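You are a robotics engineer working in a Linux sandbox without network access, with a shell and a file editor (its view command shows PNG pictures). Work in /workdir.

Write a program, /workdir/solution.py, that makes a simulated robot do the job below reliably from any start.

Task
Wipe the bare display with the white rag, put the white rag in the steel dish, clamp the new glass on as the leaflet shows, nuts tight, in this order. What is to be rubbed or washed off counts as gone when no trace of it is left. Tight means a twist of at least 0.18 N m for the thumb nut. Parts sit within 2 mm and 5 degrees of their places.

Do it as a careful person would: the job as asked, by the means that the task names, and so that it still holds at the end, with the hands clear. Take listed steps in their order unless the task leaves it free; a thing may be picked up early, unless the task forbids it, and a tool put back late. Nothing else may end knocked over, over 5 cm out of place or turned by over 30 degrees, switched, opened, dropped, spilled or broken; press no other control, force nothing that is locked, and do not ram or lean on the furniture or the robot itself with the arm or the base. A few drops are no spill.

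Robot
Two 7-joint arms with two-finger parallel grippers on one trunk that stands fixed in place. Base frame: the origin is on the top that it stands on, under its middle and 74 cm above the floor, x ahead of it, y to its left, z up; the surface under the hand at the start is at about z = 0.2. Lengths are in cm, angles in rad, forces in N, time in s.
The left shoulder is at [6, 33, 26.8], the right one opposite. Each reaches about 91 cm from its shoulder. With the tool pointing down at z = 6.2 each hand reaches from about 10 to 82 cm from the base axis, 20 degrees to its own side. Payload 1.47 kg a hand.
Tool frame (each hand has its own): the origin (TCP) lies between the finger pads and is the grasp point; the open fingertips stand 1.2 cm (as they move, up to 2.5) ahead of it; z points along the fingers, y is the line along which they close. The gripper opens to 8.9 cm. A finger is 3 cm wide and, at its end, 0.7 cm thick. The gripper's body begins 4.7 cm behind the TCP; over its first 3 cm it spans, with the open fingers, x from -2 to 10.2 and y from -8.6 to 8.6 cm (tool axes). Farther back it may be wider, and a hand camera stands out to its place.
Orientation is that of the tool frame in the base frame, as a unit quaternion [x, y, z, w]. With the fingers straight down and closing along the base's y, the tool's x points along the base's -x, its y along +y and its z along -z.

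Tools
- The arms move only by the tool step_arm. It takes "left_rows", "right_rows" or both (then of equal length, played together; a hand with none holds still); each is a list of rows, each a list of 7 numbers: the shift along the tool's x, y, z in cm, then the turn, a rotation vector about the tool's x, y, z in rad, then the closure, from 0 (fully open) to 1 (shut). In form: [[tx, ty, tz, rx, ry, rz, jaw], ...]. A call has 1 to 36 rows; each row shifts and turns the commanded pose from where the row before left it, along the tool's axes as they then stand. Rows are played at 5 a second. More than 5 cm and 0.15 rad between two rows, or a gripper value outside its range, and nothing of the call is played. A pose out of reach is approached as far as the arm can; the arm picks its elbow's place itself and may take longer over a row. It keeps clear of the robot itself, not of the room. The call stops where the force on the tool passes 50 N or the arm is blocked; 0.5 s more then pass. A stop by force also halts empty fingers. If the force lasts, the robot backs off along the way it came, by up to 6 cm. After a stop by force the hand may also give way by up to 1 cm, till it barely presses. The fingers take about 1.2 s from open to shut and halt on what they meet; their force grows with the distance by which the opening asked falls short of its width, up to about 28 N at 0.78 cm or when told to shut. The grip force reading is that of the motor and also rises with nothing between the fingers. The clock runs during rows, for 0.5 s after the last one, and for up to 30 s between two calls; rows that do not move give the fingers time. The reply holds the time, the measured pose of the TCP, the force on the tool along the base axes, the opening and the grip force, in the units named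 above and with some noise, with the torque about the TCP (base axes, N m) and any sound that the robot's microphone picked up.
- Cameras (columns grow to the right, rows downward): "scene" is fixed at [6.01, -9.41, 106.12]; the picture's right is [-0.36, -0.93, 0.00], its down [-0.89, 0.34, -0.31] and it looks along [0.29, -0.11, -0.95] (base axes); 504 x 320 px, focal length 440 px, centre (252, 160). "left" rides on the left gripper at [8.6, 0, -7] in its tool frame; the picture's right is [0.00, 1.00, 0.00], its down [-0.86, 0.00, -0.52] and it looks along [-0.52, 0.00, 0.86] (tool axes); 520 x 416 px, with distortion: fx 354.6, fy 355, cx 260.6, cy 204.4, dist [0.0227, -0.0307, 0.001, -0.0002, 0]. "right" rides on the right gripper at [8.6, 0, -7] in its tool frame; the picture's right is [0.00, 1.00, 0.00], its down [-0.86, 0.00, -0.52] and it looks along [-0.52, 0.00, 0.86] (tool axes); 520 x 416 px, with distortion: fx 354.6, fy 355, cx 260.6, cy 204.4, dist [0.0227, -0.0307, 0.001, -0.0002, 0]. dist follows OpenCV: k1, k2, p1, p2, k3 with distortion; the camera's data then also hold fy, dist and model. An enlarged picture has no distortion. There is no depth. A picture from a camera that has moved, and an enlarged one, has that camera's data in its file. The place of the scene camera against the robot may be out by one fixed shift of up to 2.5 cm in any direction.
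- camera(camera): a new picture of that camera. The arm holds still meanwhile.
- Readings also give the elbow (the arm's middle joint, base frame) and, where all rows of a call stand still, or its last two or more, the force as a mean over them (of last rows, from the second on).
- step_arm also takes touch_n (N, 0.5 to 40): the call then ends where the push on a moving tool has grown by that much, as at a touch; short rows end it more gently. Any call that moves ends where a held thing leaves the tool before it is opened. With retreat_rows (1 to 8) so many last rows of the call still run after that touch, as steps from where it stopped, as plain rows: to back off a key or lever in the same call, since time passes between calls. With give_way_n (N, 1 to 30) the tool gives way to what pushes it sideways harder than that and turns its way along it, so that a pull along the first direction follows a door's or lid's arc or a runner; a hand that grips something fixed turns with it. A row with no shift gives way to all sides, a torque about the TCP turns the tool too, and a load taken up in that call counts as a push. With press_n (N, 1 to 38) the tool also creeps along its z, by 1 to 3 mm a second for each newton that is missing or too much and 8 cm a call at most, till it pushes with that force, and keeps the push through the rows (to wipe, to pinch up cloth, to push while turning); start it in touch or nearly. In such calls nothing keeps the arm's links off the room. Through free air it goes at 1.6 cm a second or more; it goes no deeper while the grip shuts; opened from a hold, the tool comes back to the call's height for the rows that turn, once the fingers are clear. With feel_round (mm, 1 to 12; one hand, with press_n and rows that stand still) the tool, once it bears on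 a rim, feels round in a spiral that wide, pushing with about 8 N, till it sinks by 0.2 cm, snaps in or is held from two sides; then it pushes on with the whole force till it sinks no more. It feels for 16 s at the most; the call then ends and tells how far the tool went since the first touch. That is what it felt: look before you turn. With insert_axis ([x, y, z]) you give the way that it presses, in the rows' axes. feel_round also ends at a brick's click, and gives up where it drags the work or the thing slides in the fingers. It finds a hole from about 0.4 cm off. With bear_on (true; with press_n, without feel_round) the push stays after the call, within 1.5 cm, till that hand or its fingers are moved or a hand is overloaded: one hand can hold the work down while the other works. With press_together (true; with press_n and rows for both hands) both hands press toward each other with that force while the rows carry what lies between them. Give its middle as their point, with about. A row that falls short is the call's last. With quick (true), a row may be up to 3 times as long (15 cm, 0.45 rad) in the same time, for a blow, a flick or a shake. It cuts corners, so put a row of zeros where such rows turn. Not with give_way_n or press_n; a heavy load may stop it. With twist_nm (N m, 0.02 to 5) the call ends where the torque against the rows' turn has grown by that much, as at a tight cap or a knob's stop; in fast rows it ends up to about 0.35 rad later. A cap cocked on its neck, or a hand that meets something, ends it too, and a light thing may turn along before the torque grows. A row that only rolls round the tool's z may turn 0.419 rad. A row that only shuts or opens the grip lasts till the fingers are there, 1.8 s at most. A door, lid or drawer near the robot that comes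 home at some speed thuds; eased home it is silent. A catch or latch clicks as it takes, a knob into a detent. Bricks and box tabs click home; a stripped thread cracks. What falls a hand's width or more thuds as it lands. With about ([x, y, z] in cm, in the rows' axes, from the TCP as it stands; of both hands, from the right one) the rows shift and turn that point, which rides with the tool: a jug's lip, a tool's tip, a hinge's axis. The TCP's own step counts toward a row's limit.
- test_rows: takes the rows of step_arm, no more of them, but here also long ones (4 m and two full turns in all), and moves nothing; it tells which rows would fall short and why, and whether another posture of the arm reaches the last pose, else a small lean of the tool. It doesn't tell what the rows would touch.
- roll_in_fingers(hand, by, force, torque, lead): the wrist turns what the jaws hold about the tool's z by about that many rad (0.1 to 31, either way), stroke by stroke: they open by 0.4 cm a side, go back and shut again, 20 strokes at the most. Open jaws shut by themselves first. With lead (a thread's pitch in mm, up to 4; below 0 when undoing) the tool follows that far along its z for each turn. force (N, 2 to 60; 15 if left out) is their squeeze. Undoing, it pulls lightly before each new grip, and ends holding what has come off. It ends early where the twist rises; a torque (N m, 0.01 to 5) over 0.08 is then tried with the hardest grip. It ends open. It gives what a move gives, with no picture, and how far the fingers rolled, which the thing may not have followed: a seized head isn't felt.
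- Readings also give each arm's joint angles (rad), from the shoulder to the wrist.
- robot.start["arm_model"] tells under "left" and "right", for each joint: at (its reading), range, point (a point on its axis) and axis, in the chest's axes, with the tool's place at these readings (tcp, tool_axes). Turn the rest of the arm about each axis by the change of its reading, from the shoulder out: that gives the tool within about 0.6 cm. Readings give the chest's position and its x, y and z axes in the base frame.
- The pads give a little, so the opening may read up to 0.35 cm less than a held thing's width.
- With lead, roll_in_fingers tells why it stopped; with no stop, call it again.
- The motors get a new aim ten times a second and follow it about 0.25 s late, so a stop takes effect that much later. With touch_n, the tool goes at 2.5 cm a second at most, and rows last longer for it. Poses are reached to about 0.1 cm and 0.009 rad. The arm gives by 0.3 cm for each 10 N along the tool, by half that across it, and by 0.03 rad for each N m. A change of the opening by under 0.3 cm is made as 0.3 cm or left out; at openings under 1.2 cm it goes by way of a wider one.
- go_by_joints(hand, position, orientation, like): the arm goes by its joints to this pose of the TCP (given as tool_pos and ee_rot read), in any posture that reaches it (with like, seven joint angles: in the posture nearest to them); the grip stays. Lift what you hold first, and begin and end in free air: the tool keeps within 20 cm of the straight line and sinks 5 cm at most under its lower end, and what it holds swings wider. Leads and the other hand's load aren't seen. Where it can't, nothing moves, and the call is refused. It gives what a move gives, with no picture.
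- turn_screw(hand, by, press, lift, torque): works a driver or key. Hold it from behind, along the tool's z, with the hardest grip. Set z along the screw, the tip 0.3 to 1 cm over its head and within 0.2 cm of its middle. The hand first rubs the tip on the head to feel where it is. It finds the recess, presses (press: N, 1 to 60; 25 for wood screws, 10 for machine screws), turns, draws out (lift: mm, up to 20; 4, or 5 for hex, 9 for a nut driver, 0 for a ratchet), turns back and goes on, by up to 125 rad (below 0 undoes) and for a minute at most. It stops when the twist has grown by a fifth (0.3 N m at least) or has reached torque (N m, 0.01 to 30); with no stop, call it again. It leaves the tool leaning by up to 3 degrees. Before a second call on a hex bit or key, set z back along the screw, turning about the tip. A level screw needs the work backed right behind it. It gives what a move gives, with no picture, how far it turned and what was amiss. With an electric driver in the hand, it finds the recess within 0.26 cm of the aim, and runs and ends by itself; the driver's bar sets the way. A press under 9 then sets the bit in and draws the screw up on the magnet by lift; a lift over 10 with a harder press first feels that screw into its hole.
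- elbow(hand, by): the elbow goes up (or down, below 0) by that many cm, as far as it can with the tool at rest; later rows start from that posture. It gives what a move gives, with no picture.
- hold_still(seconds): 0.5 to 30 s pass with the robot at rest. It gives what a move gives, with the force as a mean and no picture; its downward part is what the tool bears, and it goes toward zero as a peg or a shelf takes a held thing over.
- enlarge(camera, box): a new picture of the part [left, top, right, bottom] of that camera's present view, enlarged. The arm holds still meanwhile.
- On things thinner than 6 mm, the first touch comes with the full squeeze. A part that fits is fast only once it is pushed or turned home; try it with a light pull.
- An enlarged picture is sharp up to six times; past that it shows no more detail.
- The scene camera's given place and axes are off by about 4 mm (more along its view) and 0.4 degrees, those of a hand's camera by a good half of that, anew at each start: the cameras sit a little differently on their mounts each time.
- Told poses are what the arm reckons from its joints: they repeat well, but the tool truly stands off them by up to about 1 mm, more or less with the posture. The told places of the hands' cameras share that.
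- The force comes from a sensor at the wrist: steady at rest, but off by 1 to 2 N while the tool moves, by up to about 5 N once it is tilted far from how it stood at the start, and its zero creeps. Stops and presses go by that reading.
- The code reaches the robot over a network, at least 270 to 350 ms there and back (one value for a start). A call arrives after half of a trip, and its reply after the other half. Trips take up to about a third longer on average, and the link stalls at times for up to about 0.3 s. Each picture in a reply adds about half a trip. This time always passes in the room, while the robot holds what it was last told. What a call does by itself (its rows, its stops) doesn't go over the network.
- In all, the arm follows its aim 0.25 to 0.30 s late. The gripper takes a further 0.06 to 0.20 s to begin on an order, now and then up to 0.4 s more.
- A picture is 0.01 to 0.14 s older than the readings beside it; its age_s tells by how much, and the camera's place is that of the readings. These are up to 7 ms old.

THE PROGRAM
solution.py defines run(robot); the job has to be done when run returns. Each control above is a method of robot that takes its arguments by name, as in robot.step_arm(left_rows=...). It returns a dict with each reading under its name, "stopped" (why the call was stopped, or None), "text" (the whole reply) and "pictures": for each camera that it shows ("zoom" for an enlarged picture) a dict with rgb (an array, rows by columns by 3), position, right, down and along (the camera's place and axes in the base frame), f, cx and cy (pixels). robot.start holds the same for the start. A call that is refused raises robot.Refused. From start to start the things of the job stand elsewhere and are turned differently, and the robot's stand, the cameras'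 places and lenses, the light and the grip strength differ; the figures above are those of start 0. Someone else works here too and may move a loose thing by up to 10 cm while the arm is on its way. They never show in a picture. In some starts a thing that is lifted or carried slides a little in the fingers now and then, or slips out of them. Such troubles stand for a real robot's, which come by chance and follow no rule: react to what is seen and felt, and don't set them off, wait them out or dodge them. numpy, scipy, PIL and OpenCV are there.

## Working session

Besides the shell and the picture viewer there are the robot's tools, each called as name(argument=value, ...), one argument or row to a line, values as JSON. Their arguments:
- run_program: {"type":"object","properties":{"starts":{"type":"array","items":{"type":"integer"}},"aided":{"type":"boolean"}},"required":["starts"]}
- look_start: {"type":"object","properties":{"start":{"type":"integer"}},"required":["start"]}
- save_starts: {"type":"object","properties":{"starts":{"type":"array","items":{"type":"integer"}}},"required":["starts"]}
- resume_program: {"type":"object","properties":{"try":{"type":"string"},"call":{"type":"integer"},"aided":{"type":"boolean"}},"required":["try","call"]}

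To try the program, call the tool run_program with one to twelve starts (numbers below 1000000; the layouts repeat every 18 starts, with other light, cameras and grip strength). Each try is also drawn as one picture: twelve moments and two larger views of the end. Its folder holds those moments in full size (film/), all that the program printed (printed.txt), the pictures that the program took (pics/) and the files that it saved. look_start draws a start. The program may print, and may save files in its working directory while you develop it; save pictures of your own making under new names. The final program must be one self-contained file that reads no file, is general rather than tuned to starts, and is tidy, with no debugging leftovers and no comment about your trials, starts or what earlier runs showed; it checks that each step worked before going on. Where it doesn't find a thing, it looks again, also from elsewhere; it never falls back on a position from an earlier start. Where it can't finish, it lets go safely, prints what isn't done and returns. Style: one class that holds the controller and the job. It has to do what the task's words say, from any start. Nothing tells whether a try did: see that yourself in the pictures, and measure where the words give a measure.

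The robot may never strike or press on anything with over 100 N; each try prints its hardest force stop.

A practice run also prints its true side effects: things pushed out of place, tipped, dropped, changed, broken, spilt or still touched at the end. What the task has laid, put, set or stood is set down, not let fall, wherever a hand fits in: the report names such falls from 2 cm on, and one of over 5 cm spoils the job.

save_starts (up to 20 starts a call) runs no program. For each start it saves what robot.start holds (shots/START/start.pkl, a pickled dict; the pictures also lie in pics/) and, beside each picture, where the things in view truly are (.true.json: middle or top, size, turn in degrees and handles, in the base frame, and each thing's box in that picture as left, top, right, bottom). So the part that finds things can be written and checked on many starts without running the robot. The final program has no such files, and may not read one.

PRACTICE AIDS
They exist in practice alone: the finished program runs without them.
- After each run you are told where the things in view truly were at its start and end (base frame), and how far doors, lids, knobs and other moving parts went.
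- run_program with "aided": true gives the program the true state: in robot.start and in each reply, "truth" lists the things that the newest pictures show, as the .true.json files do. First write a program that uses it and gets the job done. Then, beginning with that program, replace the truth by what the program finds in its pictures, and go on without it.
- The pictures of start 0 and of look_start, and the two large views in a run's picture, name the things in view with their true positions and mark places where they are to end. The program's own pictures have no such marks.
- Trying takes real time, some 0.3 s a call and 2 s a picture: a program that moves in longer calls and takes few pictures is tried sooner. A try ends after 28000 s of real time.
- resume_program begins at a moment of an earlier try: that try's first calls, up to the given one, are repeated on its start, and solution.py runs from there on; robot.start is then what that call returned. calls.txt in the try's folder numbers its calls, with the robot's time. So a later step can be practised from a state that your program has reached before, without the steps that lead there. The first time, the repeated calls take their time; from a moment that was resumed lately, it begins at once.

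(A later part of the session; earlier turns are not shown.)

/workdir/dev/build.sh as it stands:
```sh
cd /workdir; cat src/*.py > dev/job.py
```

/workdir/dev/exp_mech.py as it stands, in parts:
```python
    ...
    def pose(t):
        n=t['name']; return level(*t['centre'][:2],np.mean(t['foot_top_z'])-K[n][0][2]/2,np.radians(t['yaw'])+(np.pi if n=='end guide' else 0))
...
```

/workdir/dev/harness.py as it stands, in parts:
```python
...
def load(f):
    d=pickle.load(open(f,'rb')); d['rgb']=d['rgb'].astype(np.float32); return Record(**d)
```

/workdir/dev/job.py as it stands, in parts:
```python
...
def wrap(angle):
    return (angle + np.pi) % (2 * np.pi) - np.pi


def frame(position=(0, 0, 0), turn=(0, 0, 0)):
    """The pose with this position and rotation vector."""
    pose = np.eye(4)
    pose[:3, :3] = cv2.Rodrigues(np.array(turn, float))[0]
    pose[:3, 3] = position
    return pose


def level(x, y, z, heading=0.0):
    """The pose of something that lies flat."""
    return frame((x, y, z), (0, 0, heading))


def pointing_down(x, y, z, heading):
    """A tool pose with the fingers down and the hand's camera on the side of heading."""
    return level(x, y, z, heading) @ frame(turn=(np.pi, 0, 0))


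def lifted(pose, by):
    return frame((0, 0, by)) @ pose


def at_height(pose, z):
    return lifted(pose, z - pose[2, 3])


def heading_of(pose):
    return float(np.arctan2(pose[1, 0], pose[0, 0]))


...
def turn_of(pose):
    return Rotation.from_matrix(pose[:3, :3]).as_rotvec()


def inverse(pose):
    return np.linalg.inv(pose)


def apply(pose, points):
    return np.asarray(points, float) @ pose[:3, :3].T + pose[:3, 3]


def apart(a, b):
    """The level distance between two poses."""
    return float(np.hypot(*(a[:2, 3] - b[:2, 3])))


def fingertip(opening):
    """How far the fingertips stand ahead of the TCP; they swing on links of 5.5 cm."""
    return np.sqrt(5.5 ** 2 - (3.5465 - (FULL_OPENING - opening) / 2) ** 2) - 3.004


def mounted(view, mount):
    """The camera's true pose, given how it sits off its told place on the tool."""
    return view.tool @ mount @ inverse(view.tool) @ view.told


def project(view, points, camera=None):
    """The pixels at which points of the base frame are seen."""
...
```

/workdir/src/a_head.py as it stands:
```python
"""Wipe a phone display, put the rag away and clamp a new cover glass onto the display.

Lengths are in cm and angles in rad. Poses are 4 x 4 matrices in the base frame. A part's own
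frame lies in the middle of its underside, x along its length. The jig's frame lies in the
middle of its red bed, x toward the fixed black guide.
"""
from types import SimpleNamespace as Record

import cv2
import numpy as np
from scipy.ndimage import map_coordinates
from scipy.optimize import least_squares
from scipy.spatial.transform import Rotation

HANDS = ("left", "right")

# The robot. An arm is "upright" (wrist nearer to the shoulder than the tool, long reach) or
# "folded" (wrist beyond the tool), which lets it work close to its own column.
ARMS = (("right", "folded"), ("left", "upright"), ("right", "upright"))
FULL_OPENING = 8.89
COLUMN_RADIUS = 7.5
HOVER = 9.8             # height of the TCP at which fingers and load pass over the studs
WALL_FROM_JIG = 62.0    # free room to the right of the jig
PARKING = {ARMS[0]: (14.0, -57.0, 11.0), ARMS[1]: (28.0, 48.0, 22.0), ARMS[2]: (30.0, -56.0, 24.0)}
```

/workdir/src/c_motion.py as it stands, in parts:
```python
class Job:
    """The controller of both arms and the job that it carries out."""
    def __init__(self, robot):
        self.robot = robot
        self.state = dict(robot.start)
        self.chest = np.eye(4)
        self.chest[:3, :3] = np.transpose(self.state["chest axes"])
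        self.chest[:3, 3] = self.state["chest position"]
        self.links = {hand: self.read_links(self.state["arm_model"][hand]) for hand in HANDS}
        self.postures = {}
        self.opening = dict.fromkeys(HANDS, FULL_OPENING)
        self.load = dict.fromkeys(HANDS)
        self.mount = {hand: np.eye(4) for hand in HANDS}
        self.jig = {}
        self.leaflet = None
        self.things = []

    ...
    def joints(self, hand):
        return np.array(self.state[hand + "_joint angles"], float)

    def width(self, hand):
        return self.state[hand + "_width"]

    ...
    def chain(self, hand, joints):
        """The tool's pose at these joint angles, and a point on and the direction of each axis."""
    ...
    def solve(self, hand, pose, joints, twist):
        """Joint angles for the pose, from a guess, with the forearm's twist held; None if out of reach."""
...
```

```bash
cd /workdir && rm src/z_tmp.py && python3 - <<'E'
s=open('src/a_head.py').read()
s=s.replace("from scipy.ndimage import map_coordinates\nfrom scipy.optimize import least_squares\n","")
s+='''
# The bench.
MAT = 0.2                           # height of the blue mat over the table
MAT_TINT = np.array([-0.70, 0.19])  # its log(red / green) and log(blue / green) in white light
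BENCH = (6.0, -86.0, 66.0, 44.0)    # the part of the table that is searched: x, y to x, y
LEAFLET = Record(width=42.0, height=26.7, slope=np.radians(63))
STUD = Record(along=9.6, tip=5.7, thread=4.8, pitch_mm=1.0)
'''
open('src/a_head.py','w').write(s)
E
cat > src/b_parts.py <<'E'


# ---------------------------------------------------------------------- the parts


def slab(length, width, radius=0.0, x=0.0):
    """The corners of a rounded rectangle, anticlockwise."""
    corners = []
    for quarter, (sx, sy) in enumerate(((1, 1), (-1, 1), (-1, -1), (1, -1))):
        for angle in (quarter + np.linspace(0, 1, 5 if radius else 1)) * np.pi / 2:
            corners.append((x + sx * (length / 2 - radius) + radius * np.cos(angle),
                            sy * (width / 2 - radius) + radius * np.sin(angle)))
    return np.array(corners)


def disc(diameter, x=0.0, y=0.0, sides=32):
    angles = np.arange(sides) * 2 * np.pi / sides
    return np.c_[np.cos(angles), np.sin(angles)] * diameter / 2 / np.cos(np.pi / sides) + (x, y)


def bore(diameter, x=0.0, y=0.0):
    return disc(diameter, x, y, 16)[::-1]


def along_edge(corners, z):
    """Points on a polygon at height z, each with the direction that leads out of it."""
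    points, normals = [], []
    for start, end in zip(corners, np.roll(corners, -1, 0)):
        length = np.linalg.norm(end - start)
        count = int(np.ceil(length / 0.4))
        for share in (np.arange(count) + 0.5) / count:
            points.append((*(start + share * (end - start)), z))
            normals.append(((end - start)[1] / length, (start - end)[0] / length, 0.0))
    return np.array(points), np.array(normals)


def make_kind(name, outline, height, patches, marks=(), period=np.pi, rests=MAT, count=1, **handling):
    """What is known of one kind of thing.

    patches: (colour, polygons) by which it is found; marks: further edges on its top;
    period: the turn after which it looks the same, 0 if it is round; rests: where it lies at first.
    """
    edges = [along_edge(corners, height) for corners in (outline, *marks)]
    points, normals = (np.concatenate(part) for part in zip(*edges))
    return Record(name=name, outline=outline, size=(*np.ptp(outline, axis=0), height), patches=patches,
                  points=points, normals=normals, rim=len(edges[0][0]), period=period, rests=rests,
                  count=count, **handling)


def plain_kind(name, colour, outline, height, marks=(), **more):
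    return make_kind(name, outline, height, [(colour, [outline, *marks])], marks, **more)


PHONE = slab(12.4, 5.7, 0.65)
TAB = slab(0.65, 3.1, x=-5.65)
FORK = np.array([(-1.585, -3.38), (1.585, -3.38), (1.585, -2.98), (0.2, -2.98),
                 (0.2, 2.98), (1.585, 2.98), (1.585, 3.38), (-1.585, 3.38)])

BED = plain_kind("bed", "red", slab(11.2, 4.6), 0.4, rests=1.4)
RAG = plain_kind("rag", "cloth", slab(4.6, 5.0, 1.0), 1.9)
DISH = plain_kind("dish", "grey", slab(12.5, 10.0, 1.3), 2.2)
GUIDE = plain_kind("end guide", "blue", FORK, 1.2, [bore(0.48, -0.685, y) for y in (-2, 2)], period=2 * np.pi)
DISPLAY = make_kind("display", PHONE, 0.3, [("black", [PHONE]), ("orange", [TAB])], [TAB], period=2 * np.pi, rests=1.3)
GLASS = plain_kind("glass", "white", PHONE, 0.2, [slab(10.5, 5.1)[::-1]], rests=1.3)
PAD = plain_kind("pad", "red", slab(12.2, 5.5, 0.6), 0.7)
PLATE = plain_kind("plate", "dark", slab(22.0, 5.0), 0.8, [bore(0.8, x) for x in (-STUD.along, STUD.along)])
WASHER = plain_kind("washer", "white", disc(2.0), 0.5, [bore(0.69)], period=0, count=2)
NUT = plain_kind("nut", "brass", disc(2.72), 1.4, [bore(0.6)], period=0, count=2)
E
cat > src/b_sight.py <<'E'


# ---------------------------------------------------------------------- pictures


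def ramp(value, low, high):
    return np.clip((value - low) / (high - low), 0, 1)


def sample(image, pixels):
    """The image's values at these pixels; 0 outside."""
    flat = np.asarray(pixels, np.float32)
    if flat.ndim != 3:
        flat = flat.reshape(-1, 1, 2)
    values = np.concatenate([cv2.remap(image, flat[first:first + 30000], None, cv2.INTER_LINEAR)
                             for first in range(0, len(flat), 30000)])
    return values.reshape(np.shape(pixels)[:-1] + image.shape[2:])


def tints(rgb):
    """log(red / green), log(blue / green) and log(green) of each pixel."""
    red, green, blue = np.log(cv2.GaussianBlur(rgb, (0, 0), 0.8) + 4).transpose(2, 0, 1)
    return red - green, blue - green, green


def colour_cast(rgb):
    """The camera's tint, judged by the mat; None if too little of the mat shows."""
    red, blue, green = tints(rgb)
    mat = (red < -0.4) & (blue > 0) & (blue < 0.42) & (green > 3.5)
    return np.array([np.median(red[mat]), np.median(blue[mat])]) - MAT_TINT if mat.mean() > 0.15 else None


def colour_maps(view):
    """For each colour by which things are told apart, how much each pixel has of it (0 to 1)."""
    red, blue, green = tints(view.rgb)
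    red, blue = red - np.float32(view.cast[0]), blue - np.float32(view.cast[1])
    small = cv2.resize(np.where(view.free > 0, green, np.median(green)), None, fx=0.25, fy=0.25)
    ground = cv2.medianBlur((small * 40).astype(np.uint8), 41).astype(np.float32) / 40
    light = green - cv2.resize(ground, green.shape[::-1])
    grey = ramp(np.hypot(red, blue), 0.5, 0.25)
    azure = ramp(blue + 0.27 * red, 0.08, 0.2)
    return {"red": ramp(red, 0.35, 0.7) * ramp(blue, -0.85, -0.6),
            "brass": ramp(blue, -0.35, -0.6) * ramp(red, 0.7, 0.55),
            "orange": ramp(red, 0.3, 0.55) * ramp(blue, -0.5, -0.75),
            "blue": azure * ramp(light, -1.6, -1.2),
            "mat": ramp(red, -0.3, -0.55) * (1 - azure),
            "grey": grey * ramp(light, -0.9, -0.5),
            "cloth": grey * ramp(red - blue, 0.04, 0.11) * ramp(light, -0.9, -0.5),
            "white": grey * ramp(light, 0.0, 0.3),
            "dark": grey * ramp(light, -0.3, -0.7),
            "black": ramp(light, -0.7, -1.4)}


def hide(view, points):
    """Take what a solid with these corners covers out of the view."""
    ahead = apply(inverse(view.camera), points)[:, 2] > 1.0
    if ahead.sum() > 2:
        pixels = np.clip(project(view, np.asarray(points)[ahead]), -5000, 5000)
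        cv2.fillConvexPoly(view.free, cv2.convexHull(pixels.astype(np.int32)), 0.0)


def from_above(views, colour, z, window, cell):
    """A colour's map on the level z, merged from the views, and where it could be seen."""
    x, y = np.meshgrid(np.arange(window[0], window[2], cell), np.arange(window[1], window[3], cell))
    points = np.stack([x, y, np.full_like(x, z)], -1)
    total, weights = np.zeros(x.shape, np.float32), np.zeros(x.shape, np.float32)
    for view in views:
        pixels = project(view, points)
        distance = np.linalg.norm(points - view.camera[:3, 3], axis=-1)
        weight = (sample(view.free, pixels) > 0.99) * (40 / distance).astype(np.float32) ** 8
        total += weight * sample(view.colours[colour], pixels)
        weights += weight
    return total / np.maximum(weights, 1e-6), weights > 0


def stencil(polygons, heading, cell):
    """A filter that gives the mean just inside a shape less the mean just outside it."""
    half = int((max(np.linalg.norm(corners, axis=1).max() for corners in polygons) + 1) / cell)
    fine = np.zeros((4 * (2 * half + 1),) * 2, np.uint8)
    turn = level(0, 0, 0, heading)[:2, :2]
    cv2.fillPoly(fine, [np.round(((corners @ turn.T / cell + half) * 4 + 1.5) * 8).astype(np.int32)
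                        for corners in polygons], 1, shift=3)
    bands = []
    for region, start, end in ((fine, 0.04, 0.7), (1 - fine, 0.15, 0.7)):
        depth = cv2.distanceTransform(region, cv2.DIST_L2, 3) * cell / 4
        band = cv2.resize(((depth > start) & (depth < end)).astype(np.float32), None, fx=0.25, fy=0.25,
                          interpolation=cv2.INTER_AREA)
        bands.append(band / band.sum())
    return bands[0] - bands[1]


def matches(views, patches, z, headings, window, cell, most):
    """The level poses at which coloured shapes match the views best, as (score, pose)."""
    maps = [np.where(seen, value, np.float32(0.25))
            for value, seen in (from_above(views, colour, z, window, cell) for colour, _ in patches)]
    best, turns = np.full(maps[0].shape, -1.0, np.float32), np.zeros(maps[0].shape)
    for heading in headings:
        score = sum(cv2.filter2D(value, -1, stencil(polygons, heading, cell), borderType=cv2.BORDER_REPLICATE)
                    for value, (_, polygons) in zip(maps, patches)) / len(patches)
        turns[score > best] = heading
        best = np.maximum(best, score)
    found = []
    for _ in range(most):
        row, column = np.unravel_index(best.argmax(), best.shape)
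        found.append((float(best[row, column]),
                      level(window[0] + column * cell, window[1] + row * cell, z, turns[row, column])))
        cv2.circle(best, (int(column), int(row)), int(1.8 / cell), -1.0, -1)
    return found


def visible_edges(view, kind, pose):
    """The points of a thing's edges that the camera sees, in its own frame, with their directions."""
    eye = apply(inverse(pose), view.camera[:3, 3])
    points, normals = kind.points, kind.normals
    towards = eye - points[:kind.rim]
    facing = (towards * normals[:kind.rim]).sum(1) / np.linalg.norm(towards, axis=1) > 0.03
    feet = points[:kind.rim][facing] * (1, 1, 0)
    crease = np.r_[facing, np.zeros(len(points) - kind.rim + len(feet), bool)]
    return np.r_[points, feet], np.r_[normals, normals[:kind.rim][facing]], crease


def edge_pixels(view, pose, points, normals):
    """Where edge points are seen, and the direction across the edge in the picture."""
    pixels = project(view, apply(pose, points))
    along = project(view, apply(pose, points + 0.01 * np.cross((0, 0, 1), normals))) - pixels
    return pixels, along[:, ::-1] * (1, -1) / np.linalg.norm(along, axis=1, keepdims=True)


def pixels_per_cm(view, pose):
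    return view.focal[0] / max(apply(inverse(view.camera), pose[:3, 3])[2], 3.0)


def best_of(view, kind, pose, moves, blur):
    """Of the pose's variants, the one whose edges lie on the most edges of the picture."""
    points, normals, crease = visible_edges(view, kind, pose)
    across = edge_pixels(view, pose, points, normals)[1]
    sigma = max(1.0, blur * pixels_per_cm(view, pose))
    smooth = cv2.GaussianBlur(view.rgb, (0, 0), sigma)
    scale = sigma * 2.5 / (smooth.mean(2, keepdims=True) + 15) * view.free[..., None]
    right, down = (cv2.Sobel(smooth, -1, dx, 1 - dx, scale=1 / 8) * scale for dx in (1, 0))
    poses = pose @ np.array(moves)
    pixels = project(view, points @ poses[:, :3, :3].transpose(0, 2, 1) + poses[:, None, :3, 3])
    step = np.linalg.norm(sample(right, pixels) * across[:, :1] + sample(down, pixels) * across[:, 1:], axis=-1)
    return poses[(step / (step + 0.4) @ np.where(crease, 0.5, 1.0)).argmax()]


def find_edges(view, kind, pose, reach):
    """Look across each model edge for the picture's edge, up to reach cm away."""
    points, normals, crease = visible_edges(view, kind, pose)
    pixels, across = edge_pixels(view, pose, points, normals)
    reach = max(1.5, reach * pixels_per_cm(view, pose))
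    offsets = np.arange(-np.ceil(reach) - 2, np.ceil(reach) + 2.1, 0.5)
    lines = pixels[:, None] + offsets[None, :, None] * across[:, None]
    aside = across[:, None, ::-1] * (1, -1)
    profile = sum(sample(view.smooth, lines + shift * aside) for shift in (-1.5, 0, 1.5)) / 3
    step = np.linalg.norm(profile[:, 4:] - profile[:, :-4], axis=-1) / (profile.mean((1, 2))[:, None] + 15)
    offsets = offsets[2:-2]
    peak = (step[:, 1:-1] >= step[:, :-2]) & (step[:, 1:-1] > step[:, 2:])
    merit = peak * np.sqrt(step[:, 1:-1]) * np.exp(-(offsets[1:-1] / reach) ** 2)
    rows, at = np.arange(len(points)), merit.argmax(1) + 1
    before, top, after = (step[rows, at + shift] for shift in (-1, 0, 1))
    offset = offsets[at] + 0.25 * (before - after) / np.minimum(before - 2 * top + after, -1e-6)
    seen = sample(view.free, lines).min(1) > 0.99
    strength = seen * (merit.max(1) > 0) * ramp(top, 0.04, 0.25) * np.where(crease, 0.4, 1.0)
    return Record(points=points, across=across, found=pixels + offset[:, None] * across, offset=offset,
                  weight=strength, seen=seen, crease=crease)


def misfit(view, pose, edges, camera=None):
    return ((project(view, apply(pose, edges.points), camera) - edges.found) * edges.across).sum(1)


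def adjust(errors, weights, values, spread, slack):
    """Robust least squares for values that are expected within spread of zero."""
    for _ in range(3):
        error = errors(values)
        slopes = np.transpose([(errors(values + 1e-4 * unit) - error) / 1e-4 for unit in np.eye(len(values))])
        weight = weights / (1 + (error / slack) ** 2) ** 2 / slack ** 2 / 4
        values = values - np.linalg.solve(slopes.T * weight @ slopes + np.diag(spread ** -2.0),
                                          slopes.T @ (weight * error) + values / spread ** 2)
    return values


def fit(views, kind, guess, spread, start=None):
    """Refine a thing's pose on the views' edges. spread: how far off the guess may be (x, y, z, turns).

    Returns the pose, the share of its edges in view and the share of those that the pictures bear out.
    """
    def pose_of(values):
        return guess @ frame(values[:3], values[3:])

    offset = np.eye(4) if start is None else inverse(guess) @ start
    values, scale = np.r_[offset[:3, 3], turn_of(offset)], pixels_per_cm(views[0], guess)
    for reach in (0.25, 0.15, 0.08, 0.05):
        edges = [find_edges(view, kind, pose_of(values), reach) for view in views]
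        values = adjust(lambda v: np.concatenate([misfit(view, pose_of(v), e) for view, e in zip(views, edges)]),
                        np.concatenate([e.weight for e in edges]), values, np.array(spread),
                        max(0.7, 0.5 * reach * scale))
    edges = [find_edges(view, kind, pose_of(values), 0.05) for view in views]
    seen = np.concatenate([e.seen[~e.crease] for e in edges])
    borne = np.concatenate([((e.weight > 0.2) & (np.abs(e.offset) < max(1.0, 0.05 * scale)))[~e.crease]
                            for e in edges])
    return Record(kind=kind, pose=pose_of(values), seen=seen.mean(), support=borne.sum() / max(seen.sum(), 1))
E
cat > src/d_vision.py <<'E'

    # ------------------------------------------------------------------ looking

    def look(self, hand, at=None, span=None):
        """A picture from the hand's camera; with a point, one enlarged round it to show span cm."""
        view = Record(hand=hand, tool=self.tool(hand), opening=self.width(hand))
        if at is None:
            picture = self.robot.camera(camera=hand)["pictures"][hand]
        else:
            picture = self.robot.enlarge(camera=hand, box=self.box_round(hand, at, span))["pictures"]["zoom"]
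        axes = np.transpose([picture["right"], picture["down"], picture["along"]])
        view.told = frame(picture["position"], Rotation.from_matrix(axes).as_rotvec())
        view.focal = np.array([picture["f"], picture.get("fy", picture["f"])])
        view.centre = np.array([picture["cx"], picture["cy"]]) - 0.5
        view.lens = np.array(picture.get("dist", np.zeros(5)), float)
        view.rgb = np.asarray(picture["rgb"], np.float32)
        view.arms = {side: self.chain(side, self.joints(side))[:2] for side in HANDS}
        return self.develop(view, whole=at is None)

    def develop(self, view, whole=True):
        """Work out what a view needs before things are looked for in it."""
        view.camera = mounted(view, self.mount[view.hand])
        view.smooth = cv2.GaussianBlur(view.rgb, (0, 0), 0.7)
        view.free = np.ones(view.rgb.shape[:2], np.float32)
        if self.load[view.hand] is None:
            self.hide_robot(view)
        if self.leaflet is not None:
            hide(view, apply(self.leaflet, [(x * LEAFLET.width / 2, z / np.tan(LEAFLET.slope) + y, z)
                                            for x in np.linspace(-1.03, 1.03, 9) for y in (0, 6)
                                            for z in np.linspace(0, LEAFLET.height, 6)]))
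        cast = colour_cast(view.rgb) if whole else None
        view.cast = self.cast[view.hand] = self.cast[view.hand] if cast is None else cast
        view.colours = colour_maps(view)
        return view

    @staticmethod
    def hide_robot(view):
        """Take the hand's own fingers, the columns and the other arm out of a view."""
        side, tip = view.opening / 2 - 0.25, fingertip(view.opening) + 0.25
        for sign in (-1, 1):
            hide(view, apply(view.tool, [(x, sign * (side + y), z) for x in (-1.8, 1.8) for y, z in
                                         ((0, tip), (1.3, tip), (0, -5), (5, -5), (2.6, tip - 4))]))
        cube = np.array(np.meshgrid(*[(-1, 1)] * 3)).reshape(3, -1).T
        for hand, (tool, points) in view.arms.items():
            hide(view, [(*(points[0, :2] + corner), z) for corner in disc(2 * COLUMN_RADIUS - 1, sides=12)
                        for z in (0, 2)])
            if hand != view.hand:
                hide(view, apply(tool, cube * (7, 9, 9) + (4, 0, -6)))
                for a, b in ((3, 5), (5, 6)):
                    hide(view, np.r_[points[a] + 5 * cube, points[b] + 5 * cube])
E
python3 - <<'E'
s=open('/workdir/src/c_motion.py').read()
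s=s.replace("        self.jig = {}\n","        self.cast = {hand: np.zeros(2) for hand in HANDS}\n        self.jig = {}\n")
open('/workdir/src/c_motion.py','w').write(s)
E
sh dev/build.sh
cat > dev/off.py <<'E'
from harness import *
import glob,os
START=pickle.load(open('/workdir/shots/0/start.pkl','rb'))
class Fake:
    start=START
def offjob():
    return Job(Fake())
def dload(j,f,held=False):
    v=load(f)
    if not hasattr(v,'arms'):
        v.arms={h:(pointing_down(0,-200,0,0) if h=='right' else pointing_down(0,200,0,0),np.array([j.links[h].points[0]]+[(0,300,0)]*6,float)) for h in HANDS}
    j.load[v.hand]=True if held or v.load else None
    v.file=f
    return j.develop(v,whole=not v.lens.any()==False)
NAMES={'rag':'white rag','dish':'steel dish','end guide':'end guide','display':'bare display','glass':'cover glass','pad':'silicone pad','plate':'pressure plate','washer':'nylon washer','nut':'thumb nut'}
def truths(v,kind):
    if kind is BED:
        r=[t for t in v.truth if t['name']=='white rag'][0]['centre']; return [level(round(r[0]-10.9),round(r[1]+6.4),1.4,np.pi/2)]
    return [level(*t['centre'][:2],np.mean(t.get('foot_top_z',[.2,2.1]))-kind.size[2]/2,np.radians(t.get('yaw',0))+(np.pi if kind is GUIDE else 0)) for t in v.truth if t['name']==NAMES[kind.name]]
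def draw(v,kind,pose,im=None,sc=1):
    if im is None: im=cv2.resize(np.ascontiguousarray(np.clip(v.rgb*1.3,0,255)[...,::-1]).astype(np.uint8),None,fx=sc,fy=sc,interpolation=cv2.INTER_CUBIC)
    e=find_edges(v,kind,pose,0.05)
    for p,w,o,s in zip(project(v,apply(pose,e.points)),e.weight,e.offset,e.seen):
        cv2.circle(im,tuple(np.round(((p+.5)*sc-.5)*8).astype(int)),8,(0,255,0) if w>0.15 and abs(o)<1.2 else (0,0,255) if s else (255,0,255),-1,cv2.LINE_AA,3)
    return im
def grid(ims,cols,f='/workdir/dev/m.png'):
    ims=list(ims)
    while len(ims)%cols: ims.append(ims[0]*0)
    cv2.imwrite(f,np.vstack([np.hstack(ims[i:i+cols]) for i in range(0,len(ims),cols)]))
RUNS=sorted(glob.glob('/workdir/runs/01[78]_*'))
E
ls shots; cat > dev/v1.py <<'E'
from off import *
ims=[]
for r in RUNS:
    j=offjob(); V=[dload(j,f) for f in sorted(glob.glob(r+'/v*survey.pkl'))]
    for v in V:
        for k in range(3): v.colours[k]=np.ascontiguousarray(v.rgb[...,k])
    ims.append(np.dstack([from_above(V,k,0.2,BENCH,0.2)[0] for k in (2,1,0)])[::-1].astype(np.uint8))
grid(ims,6)
E
python3 dev/v1.py
```

```text
0
1
10
11
12
13
14
15
16
17
18
19
2
20
25
3
31
36
4
5
6
7
8
9
```

View /workdir/dev/m.png

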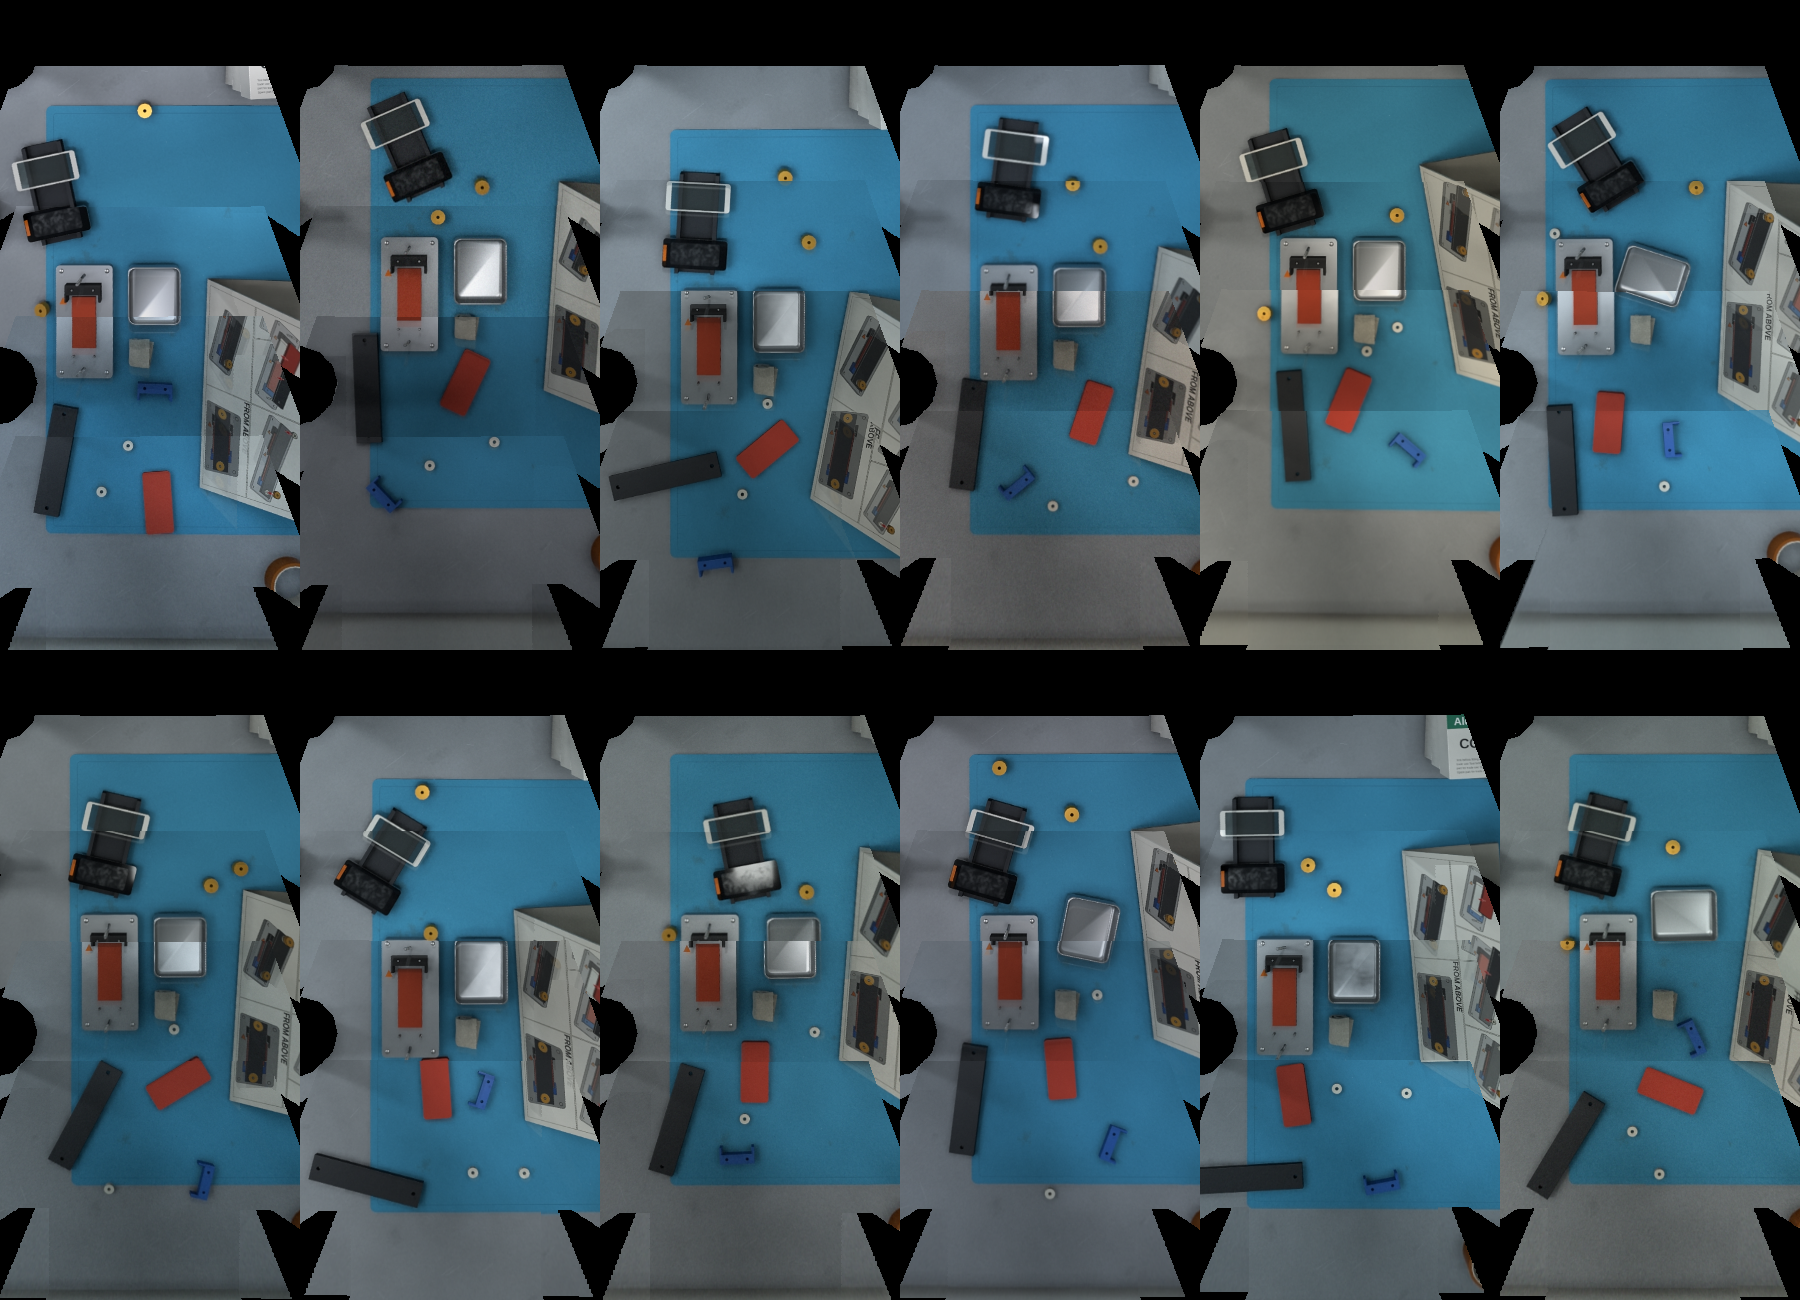

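```bash
cd /workdir && python3 - <<'E'
s=open('src/b_sight.py').read()
s=s.replace('''    """A colour's map on the level z, merged from the views, and where it could be seen."""''','''    """A colour's map on the level z, merged from the views. What none of them shows is filled in."""''')
s=s.replace("    return total / np.maximum(weights, 1e-6), weights > 0\n","""    nearest = distance_transform_edt(weights == 0, return_distances=False, return_indices=True)
    return (total / np.maximum(weights, 1e-6))[tuple(nearest)]
""")
s=s.replace("""    maps = [np.where(seen, value, np.float32(0.25))
            for value, seen in (from_above(views, colour, z, window, cell) for colour, _ in patches)]
""","""    maps = [from_above(views, colour, z, window, cell) for colour, _ in patches]
""")
open('src/b_sight.py','w').write(s)
s=open('src/a_head.py').read()
s=s.replace("from scipy.spatial","from scipy.ndimage import distance_transform_edt\nfrom scipy.spatial").replace("BENCH = (6.0,","BENCH = (0.0,")
open('src/a_head.py','w').write(s)
E
sh dev/build.sh; cat > dev/v2.py <<'E'
from off import *
KINDS=[BED,RAG,DISH,GUIDE,DISPLAY,GLASS,PAD,PLATE,WASHER,NUT]
for r in RUNS:
    j=offjob(); F=sorted(glob.glob(r+'/v*survey.pkl')); V=[dload(j,f) for f in F]; t0=time.time()
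    (sc,P),=matches(V,[("grey",[slab(42,2.0)+(0,1)])],MAT,(36,-70,66,20),np.radians(np.arange(-125,-54,2.)),0.25,1)
    L=[t for t in V[-1].truth if t['name']=='leaflet'][0]; T=level(*L['centre'][:2],0,np.radians(L['yaw']))@frame((0,-9.65,0))
    print(r[-12:],'leaflet %.2f'%sc,(inverse(T)@P)[:2,3],round(np.degrees(heading_of(inverse(T)@P))))
    j.leaflet=at_height(P,0); V=[dload(j,f) for f in F]
    for k in KINDS:
        out=[]
        hs=[0] if not k.period else np.arange(0,k.period,min(0.2,0.7/k.size[0]))
        for sc,P in matches(V,k.patches,k.rests+k.size[2],hs,BENCH,0.2,k.count+2):
            P=lifted(P,-k.size[2]); T=min(truths(V[-1],k),key=lambda T:apart(T,P))
            v=min(V,key=lambda v:np.linalg.norm(v.camera[:3,3]-P[:3,3])+100*(1-find_edges(v,k,P,.1).seen.mean()))
            f=fit([v],k,P,(.4,.4,.15,.02,.02,.1))
            da=abs(wrap(heading_of(inverse(T)@f.pose)*(2*np.pi/k.period if k.period else 0)))*k.period/2/np.pi
            out.append('%s%.2f/%.2f/%.2f %s'%('*' if apart(T,P)<1 else ' ',sc,f.support,f.seen,'%.2f %2.0f'%(apart(T,f.pose),np.degrees(da)) if apart(T,P)<1 else '%3.0f,%3.0f'%tuple(P[:2,3])))
        print('   %-9s'%k.name,' |'.join(out))
    print(time.time()-t0)
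E
python3 dev/v2.py > /tmp/v2.txt; grep leaflet /tmp/v2.txt; tail -1 /tmp/v2.txt; for k in bed rag dish 'end guide' display glass pad plate washer nut; do grep "^   $k" /tmp/v2.txt; done
```

```text
/017_start13 leaflet 0.00 [-28.608 -49.466] -5
s/017_start7 leaflet 0.00 [ -7.117 -58.494] -3
s/018_start0 leaflet 0.00 [-21.885 -59.376] 4
s/018_start1 leaflet 0.00 [-15.698 -59.388] 1
/018_start12 leaflet 0.00 [-17.083 -53.525] -17
/018_start14 leaflet 0.00 [ -8.309 -52.552] -4
/018_start15 leaflet 0.00 [-18.884 -56.51 ] -3
/018_start17 leaflet 0.00 [-29.214 -49.984] -10
s/018_start2 leaflet 0.00 [ -9.44  -58.614] -2
s/018_start5 leaflet 0.00 [-17.474 -54.279] -14
s/018_start6 leaflet 0.00 [-19.409 -48.662] -12
s/018_start8 leaflet 0.00 [ -6.559 -58.306] 1
5.808952808380127
   bed       *0.82/1.00/1.00 0.23  0 | 0.71/0.46/1.00  37,-56 | 0.55/0.72/1.00  23,-18
   bed       *0.84/1.00/1.00 0.14  0 | 0.54/0.78/1.00  28,-13 | 0.54/0.49/1.00  39,-32
   bed       *0.86/1.00/1.00 0.12  0 | 0.64/0.24/1.00  39,-46 | 0.54/0.61/1.00  28,-27
   bed       *0.86/0.85/1.00 0.17  0 | 0.54/0.68/1.00  28,-22 | 0.53/0.65/1.00  28,-18
   bed       *0.83/1.00/1.00 0.32  0 | 0.54/0.49/1.00  35,-35 | 0.52/0.78/1.00  28,-13
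   bed       *0.84/1.00/1.00 0.19  0 | 0.62/0.49/1.00  28,-39 | 0.54/0.72/1.00  23,-13
   bed       *0.83/0.85/1.00 0.08  0 | 0.58/0.50/1.00  41,-42 | 0.54/0.68/1.00  28,-22
   bed       *0.89/1.00/1.00 0.27  0 | 0.60/0.50/1.00  33,-44 | 0.57/0.64/1.00  28,-23
   bed       *0.80/1.00/1.00 0.36  0 | 0.66/0.50/1.00  37,-39 | 0.54/0.31/1.00  37,-41
   bed       *0.83/0.88/1.00 0.28  0 | 0.64/0.26/1.00  38,-39 | 0.53/0.65/1.00  28,-22
   bed       *0.80/1.00/1.00 0.28  0 | 0.69/0.50/1.00  25,-45 | 0.52/0.68/1.00  23,-23
   bed       *0.87/0.85/1.00 0.23  0 | 0.65/0.47/1.00  40,-44 | 0.56/0.66/1.00  28,-22
   rag       *0.72/0.59/1.00 0.23  3 | 0.50/0.05/0.43  63,-76 | 0.42/0.69/0.57  62,-56
   rag       *0.68/0.39/1.00 0.26  4 | 0.41/0.15/1.00  56,-31 | 0.33/0.27/0.96  59,-33
   rag       *0.65/0.48/1.00 0.42  8 | 0.37/0.50/1.00  50,-53 | 0.33/0.26/1.00  53,-36
   rag       *0.71/0.59/1.00 0.41  7 | 0.40/0.39/1.00  54,-45 | 0.35/0.33/1.00  56,-46
   rag       *0.68/0.26/1.00 0.15  5 | 0.35/0.04/1.00  58, 11 | 0.28/0.48/0.59  64,-30
   rag       *0.71/0.52/1.00 0.53  8 | 0.44/0.00/0.39  64,-71 | 0.33/0.30/1.00  53,  6
   rag       *0.71/0.48/1.00 0.39  3 | 0.45/0.35/1.00  54,-44 | 0.38/0.33/1.00  56, -6
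   rag       *0.70/0.43/1.00 0.60  3 | 0.32/0.37/1.00  53,-48 | 0.31/0.35/1.00  51,-17
   rag       *0.68/0.52/1.00 0.51  3 | 0.37/0.41/1.00  56,-36 | 0.30/0.48/1.00  62,-40
   rag       *0.71/0.59/1.00 0.25  6 | 0.36/0.20/1.00  54,  7 | 0.35/0.28/1.00  56,-13
   rag       *0.67/0.41/1.00 0.22  5 | 0.51/0.00/0.00  62,-77 | 0.48/0.20/1.00  61,  4
   rag       *0.70/0.52/1.00 0.29  3 | 0.37/0.54/1.00  54,-36 | 0.29/0.19/0.93  62,-40
   dish      *0.88/0.68/1.00 0.29  0 | 0.47/0.44/1.00  24,-25 | 0.44/0.28/1.00  23,-15
   dish      *0.91/0.55/1.00 0.16  0 | 0.46/0.11/0.55  61,  2 | 0.45/0.47/1.00  29,-20
   dish      *0.88/0.93/1.00 0.21  1 | 0.49/0.46/1.00  28,-29 | 0.47/0.42/1.00  28,-19
   dish      *0.92/0.82/1.00 0.03  0 | 0.46/0.44/1.00  29, 13 | 0.44/0.47/1.00  28,-25
   dish      *0.86/0.51/1.00 0.19  0 | 0.45/0.29/1.00  28, -9 | 0.44/0.04/0.90  56,  8
   dish      *0.81/0.72/1.00 0.30  2 | 0.47/0.26/1.00  24, 15 | 0.42/0.35/1.00  24,-20
   dish      *0.87/0.65/1.00 0.06  0 | 0.51/0.37/1.00  29,  9 | 0.45/0.47/1.00  28,-25
   dish      *0.88/0.79/1.00 0.36  0 | 0.44/0.57/1.00  42,-18 | 0.44/0.34/1.00  28,-19
   dish      *0.68/0.55/1.00 0.06  4 | 0.54/0.26/1.00  34,  7 | 0.48/0.47/1.00  28,-25
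   dish      *0.90/0.60/1.00 0.19  3 | 0.45/0.05/0.77  58,  5 | 0.45/0.47/1.00  29,-25
   dish      *0.81/0.77/1.00 0.29  0 | 0.47/0.43/1.00  24,-30 | 0.47/0.08/1.00  24,-19
   dish      *0.91/0.60/1.00 0.23  1 | 0.45/0.45/1.00  28,-25 | 0.43/0.30/1.00  28,-14
   end guide *0.82/0.97/1.00 0.13  0 | 0.51/0.43/1.00  37,-32 | 0.46/0.40/1.00  35,-33
   end guide *0.76/0.93/1.00 0.44  0 | 0.52/0.48/1.00  22,-56 | 0.44/0.31/1.00  22,-53
   end guide *0.65/0.46/1.00 0.93  1 | 0.46/0.33/1.00  29,-66 | 0.36/0.26/1.00  27,-67
   end guide *0.82/0.87/1.00 0.16  1 | 0.54/0.37/1.00  31,-53 | 0.53/0.28/1.00  30,-54
   end guide *0.85/0.99/1.00 0.13  1 | 0.57/0.36/1.00  49,-46 | 0.56/0.38/1.00  47,-44
   end guide *0.84/0.88/1.00 0.48  1 | 0.59/0.33/1.00  39,-43 | 0.57/0.38/1.00  39,-45
   end guide *0.66/0.99/1.00 0.09  1 | 0.50/0.22/1.00  47,-63 | 0.47/0.38/1.00  48,-60
   end guide *0.87/0.91/1.00 0.22  0 | 0.54/0.36/1.00  43,-46 | 0.53/0.40/1.00  44,-43
   end guide *0.78/0.92/1.00 0.23  0 | 0.52/0.48/1.00  33,-58 | 0.44/0.28/1.00  35,-58
   end guide *0.74/0.67/1.00 0.11  2 | 0.46/0.41/1.00  47,-53 | 0.44/0.22/1.00  46,-55
   end guide *0.71/0.98/1.00 0.10  0 | 0.54/0.80/1.00  42,-64 | 0.39/0.29/1.00  44,-63
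   end guide *0.82/0.99/1.00 0.37  0 | 0.56/0.43/1.00  45,-31 | 0.56/0.34/1.00  46,-34
   display   *0.58/0.96/0.82 0.34  0 | 0.35/0.39/0.52   7, -3 | 0.29/0.47/0.66  17,  1
   display   *0.72/0.75/1.00 0.13  1 | 0.41/0.27/0.90  19,  5 | 0.33/0.32/1.00  29, 11
   display   *0.72/0.82/1.00 0.03  0 | 0.41/0.22/1.00  14, -6 | 0.35/0.27/1.00  25, -5
   display   *0.66/0.83/0.97 0.17  1 | 0.43/0.21/1.00  17,  6 | 0.37/0.26/1.00  28,  6
   display   *0.77/0.85/1.00 0.23  0 | 0.44/0.21/0.94  13, -1 | 0.34/0.36/1.00  23,  4
   display   *0.68/0.81/1.00 0.15  1 | 0.43/0.22/1.00  19,  1 | 0.34/0.30/1.00  27,  8
   display   *0.71/0.75/1.00 0.05  0 | 0.43/0.21/1.00  16,  2 | 0.32/0.21/1.00  26, -2
   display   *0.65/0.80/1.00 0.41  0 | 0.33/0.32/0.66  10,  3 | 0.29/0.28/1.00  21, -1
   display   *0.50/0.82/1.00 0.15  1 | 0.39/0.23/1.00  24, -4 | 0.30/0.16/0.50  59,-68
   display   *0.63/0.83/1.00 0.49  0 | 0.32/0.28/0.75  12,  1 | 0.28/0.25/1.00  23, -0
   display   *0.52/0.83/1.00 0.21  0 | 0.32/0.00/0.30  59,-69 | 0.29/0.00/0.00  63,-79
   display   *0.76/0.75/1.00 0.28  0 | 0.43/0.28/0.79  13,  2 | 0.34/0.28/1.00  24,  1
   glass     *0.79/1.00/1.00 0.32  0 | 0.34/0.29/1.00  15, 12 | 0.33/0.30/1.00  16,  9
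   glass     *0.86/1.00/1.00 0.18  1 | 0.33/0.30/1.00  24, 21 | 0.33/0.29/1.00  26, 18
   glass     *0.88/1.00/1.00 0.14  0 | 0.35/0.25/1.00  26,  3 | 0.33/0.25/1.00  26,  6
   glass     *0.85/0.87/1.00 0.12  0 | 0.35/0.18/1.00  29, 17 | 0.34/0.21/1.00  29, 13
   glass     *0.79/1.00/1.00 0.33  0 | 0.33/0.26/1.00  21, 14 | 0.32/0.27/1.00  22, 11
   glass     *0.86/1.00/1.00 0.06  1 | 0.36/0.26/1.00  24, 15 | 0.34/0.34/1.00  22, 18
   glass     *0.79/1.00/1.00 0.11  0 | 0.35/0.22/1.00  29,  8 | 0.33/0.24/1.00  30, 12
   glass     *0.82/1.00/1.00 0.31  0 | 0.34/0.24/1.00  26,  8 | 0.33/0.20/1.00  24,  4
   glass     *0.71/1.00/1.00 0.21  0 | 0.33/0.24/1.00  34,  7 | 0.32/0.24/1.00  33, 11
   glass     *0.72/1.00/1.00 0.17  0 | 0.33/0.23/1.00  26,  7 | 0.31/0.22/1.00  27, 10
   glass     *0.81/1.00/1.00 0.16  0 | 0.34/0.26/1.00  17,  8 | 0.32/0.26/1.00  17, 11
   glass     *0.83/0.99/1.00 0.27  0 | 0.34/0.25/1.00  27, 12 | 0.34/0.22/1.00  26,  8
   pad       *0.85/1.00/1.00 0.13  0 | 0.52/0.55/1.00  38,-58 | 0.51/0.54/1.00  37,-54
   pad       *0.92/1.00/1.00 0.35  1 | 0.57/0.56/1.00  40,-31 | 0.54/0.53/1.00  38,-34
   pad       *0.84/1.00/1.00 0.17  0 | 0.53/0.54/1.00  38,-47 | 0.51/0.55/1.00  41,-44
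   pad       *0.93/1.00/1.00 0.16  0 | 0.57/0.55/1.00  45,-37 | 0.56/0.55/1.00  43,-40
   pad       *0.83/1.00/1.00 0.15  0 | 0.50/0.53/1.00  36,-34 | 0.50/0.57/1.00  35,-38
   pad       *0.88/1.00/1.00 0.48  0 | 0.53/0.57/1.00  28,-42 | 0.53/0.55/1.00  28,-39
   pad       *0.87/1.00/1.00 0.25  0 | 0.55/0.60/1.00  43,-42 | 0.52/0.54/0.95  40,-44
   pad       *0.86/1.00/1.00 0.50  0 | 0.53/0.56/1.00  33,-42 | 0.52/0.55/1.00  33,-45
   pad       *0.84/1.00/1.00 0.27  1 | 0.50/0.60/1.00  37,-42 | 0.49/0.56/1.00  37,-38
   pad       *0.87/1.00/1.00 0.20  1 | 0.53/0.55/1.00  38,-38 | 0.52/0.55/1.00  38,-42
   pad       *0.85/0.84/1.00 0.24  0 | 0.55/0.64/1.00  25,-43 | 0.55/0.40/1.00  25,-47
   pad       *0.83/1.00/1.00 0.29  0 | 0.51/0.56/1.00  42,-45 | 0.49/0.53/1.00  38,-43
   plate     *0.84/0.99/1.00 0.34  0 | 0.61/0.68/0.79  18,-46 | 0.60/0.79/1.00  17,-50
   plate     *0.80/0.95/1.00 0.48  1 | 0.60/0.63/1.00  19,-32 | 0.60/0.65/1.00  20,-36
   plate     *0.81/0.83/1.00 0.23  0 | 0.63/0.65/1.00  18,-51 | 0.60/0.68/1.00  21,-51
   plate     *0.76/0.94/0.86 0.20  0 | 0.55/0.71/0.83  20,-44 | 0.55/0.64/0.89  20,-41
   plate     *0.77/0.95/1.00 0.14  0 | 0.55/0.67/1.00  25,-43 | 0.55/0.67/1.00  25,-39
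   plate     *0.69/0.96/0.82 0.59  0 | 0.50/0.78/0.73  19,-46 | 0.45/0.61/1.00  19,-50
   plate     *0.82/0.95/0.98 0.29  0 | 0.62/0.61/1.00  22,-51 | 0.61/0.68/1.00  24,-47
   plate     *0.86/0.96/1.00 0.44  1 | 0.63/0.67/1.00  21,-62 | 0.62/0.65/1.00  18,-61
   plate     *0.81/0.96/0.99 0.43  0 | 0.63/0.64/1.00  21,-52 | 0.61/0.70/0.97  22,-48
   plate     *0.73/0.96/0.96 0.29  1 | 0.54/0.66/0.99  20,-44 | 0.53/0.67/0.93  20,-47
   plate     *0.83/0.98/1.00 0.21  1 | 0.62/0.66/0.98  14,-61 | 0.61/0.71/1.00  18,-61
   plate     *0.82/0.80/1.00 0.24  0 | 0.60/0.63/1.00  20,-53 | 0.60/0.61/0.98  18,-57
   washer    *0.87/1.00/1.00 0.17  0 |*0.84/0.81/1.00 0.20  0 | 0.43/0.38/1.00  62,-25 | 0.42/0.52/0.56  62,-53
   washer    *0.87/1.00/1.00 0.35  0 |*0.84/0.75/1.00 0.22  0 | 0.44/0.31/1.00  39,-14 | 0.43/0.44/1.00  58,  6
   washer    *0.86/0.77/1.00 0.24  0 |*0.80/0.75/1.00 0.34  0 | 0.44/0.21/1.00  39,-24 | 0.42/0.50/1.00  32,-15
   washer    *0.91/0.75/1.00 0.13  0 |*0.86/0.79/1.00 0.17  0 | 0.55/0.27/1.00  35, 16 | 0.49/0.40/1.00  33,  2
   washer    *0.86/0.92/1.00 0.19  0 |*0.71/0.88/1.00 0.14  0 | 0.46/0.33/1.00  39,-14 | 0.44/0.33/1.00  45,-14
   washer    *0.89/0.81/1.00 0.46  0 |*0.80/0.79/1.00 0.09  0 | 0.48/0.35/1.00  40,-15 | 0.45/0.09/0.71  63, -0
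   washer    *0.82/0.77/1.00 0.18  0 |*0.81/0.67/1.00 0.23  0 | 0.48/0.33/1.00  64,-37 | 0.44/0.31/1.00  39,-19
   washer    *0.86/0.77/1.00 0.51  0 |*0.83/0.73/1.00 0.47  0 | 0.47/0.25/1.00  64,-21 | 0.46/0.12/1.00  39,-25
   washer    *0.89/0.81/1.00 0.37  0 |*0.77/0.77/1.00 0.39  0 | 0.42/0.23/1.00  47,-20 | 0.42/0.06/1.00  58,-37
   washer    *0.84/0.83/1.00 0.25  0 |*0.82/0.81/1.00 0.33  0 | 0.47/0.31/1.00  48, -9 | 0.45/0.25/1.00  64,-19
   washer    *0.84/0.77/1.00 0.21  0 |*0.83/1.00/1.00 0.29  0 | 0.47/0.40/1.00  34,-24 | 0.43/0.23/1.00  40,-24
   washer    *0.91/0.83/1.00 0.30  0 |*0.84/0.75/1.00 0.37  0 | 0.44/0.16/0.67  63, -1 | 0.43/0.23/1.00  63,-30
   nut       *0.88/0.77/1.00 0.27  0 |*0.86/0.79/1.00 0.22  0 | 0.40/0.48/1.00  59,-70 | 0.35/0.40/1.00  61,-68
   nut       *0.87/1.00/1.00 0.23  0 |*0.87/0.73/1.00 0.22  0 | 0.51/0.53/0.35  62, -9 | 0.43/0.44/1.00  59,-30
   nut       *0.89/0.69/1.00 0.05  0 |*0.88/0.77/1.00 0.06  0 | 0.31/0.46/1.00  52,-52 | 0.29/0.48/1.00  57,-33
   nut       *0.91/0.69/1.00 0.09  0 |*0.86/0.77/1.00 0.11  0 | 0.57/0.00/0.00  63,-71 | 0.41/0.63/0.73  66,-16
   nut       *0.87/0.71/1.00 0.20  0 |*0.86/0.58/1.00 0.18  0 | 0.41/0.15/1.00  64,-66 | 0.39/0.17/1.00  66,-64
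   nut       *0.90/0.81/1.00 0.28  0 |*0.79/0.33/1.00 0.44  0 | 0.39/0.25/1.00  60,-65 | 0.38/0.31/1.00  62,-63
   nut       *0.88/0.81/1.00 0.12  0 |*0.87/0.75/1.00 0.07  0 | 0.37/0.42/1.00  57,-31 | 0.36/0.48/1.00  62,-14
   nut       *0.88/0.71/1.00 0.31  0 |*0.88/0.79/1.00 0.34  0 | 0.34/0.40/1.00  53,-35 | 0.33/0.44/1.00  54,-45
   nut       *0.89/0.73/1.00 0.34  0 |*0.88/0.83/1.00 0.15  0 | 0.38/0.48/1.00  59,-22 | 0.37/0.48/1.00  58,-35
   nut       *0.92/0.71/1.00 0.20  0 |*0.90/0.71/1.00 0.14  0 | 0.44/0.00/0.00  63,-72 | 0.36/0.38/1.00  60,-30
   nut       *0.87/0.73/1.00 0.22  0 |*0.87/0.75/1.00 0.20  0 | 0.35/0.00/0.00  61,-73 | 0.30/0.54/0.27  59,-74
   nut       *0.90/0.88/1.00 0.20  0 |*0.87/0.85/1.00 0.22  0 | 0.38/0.54/1.00  58,-22 | 0.37/0.00/0.00  63,-72
```

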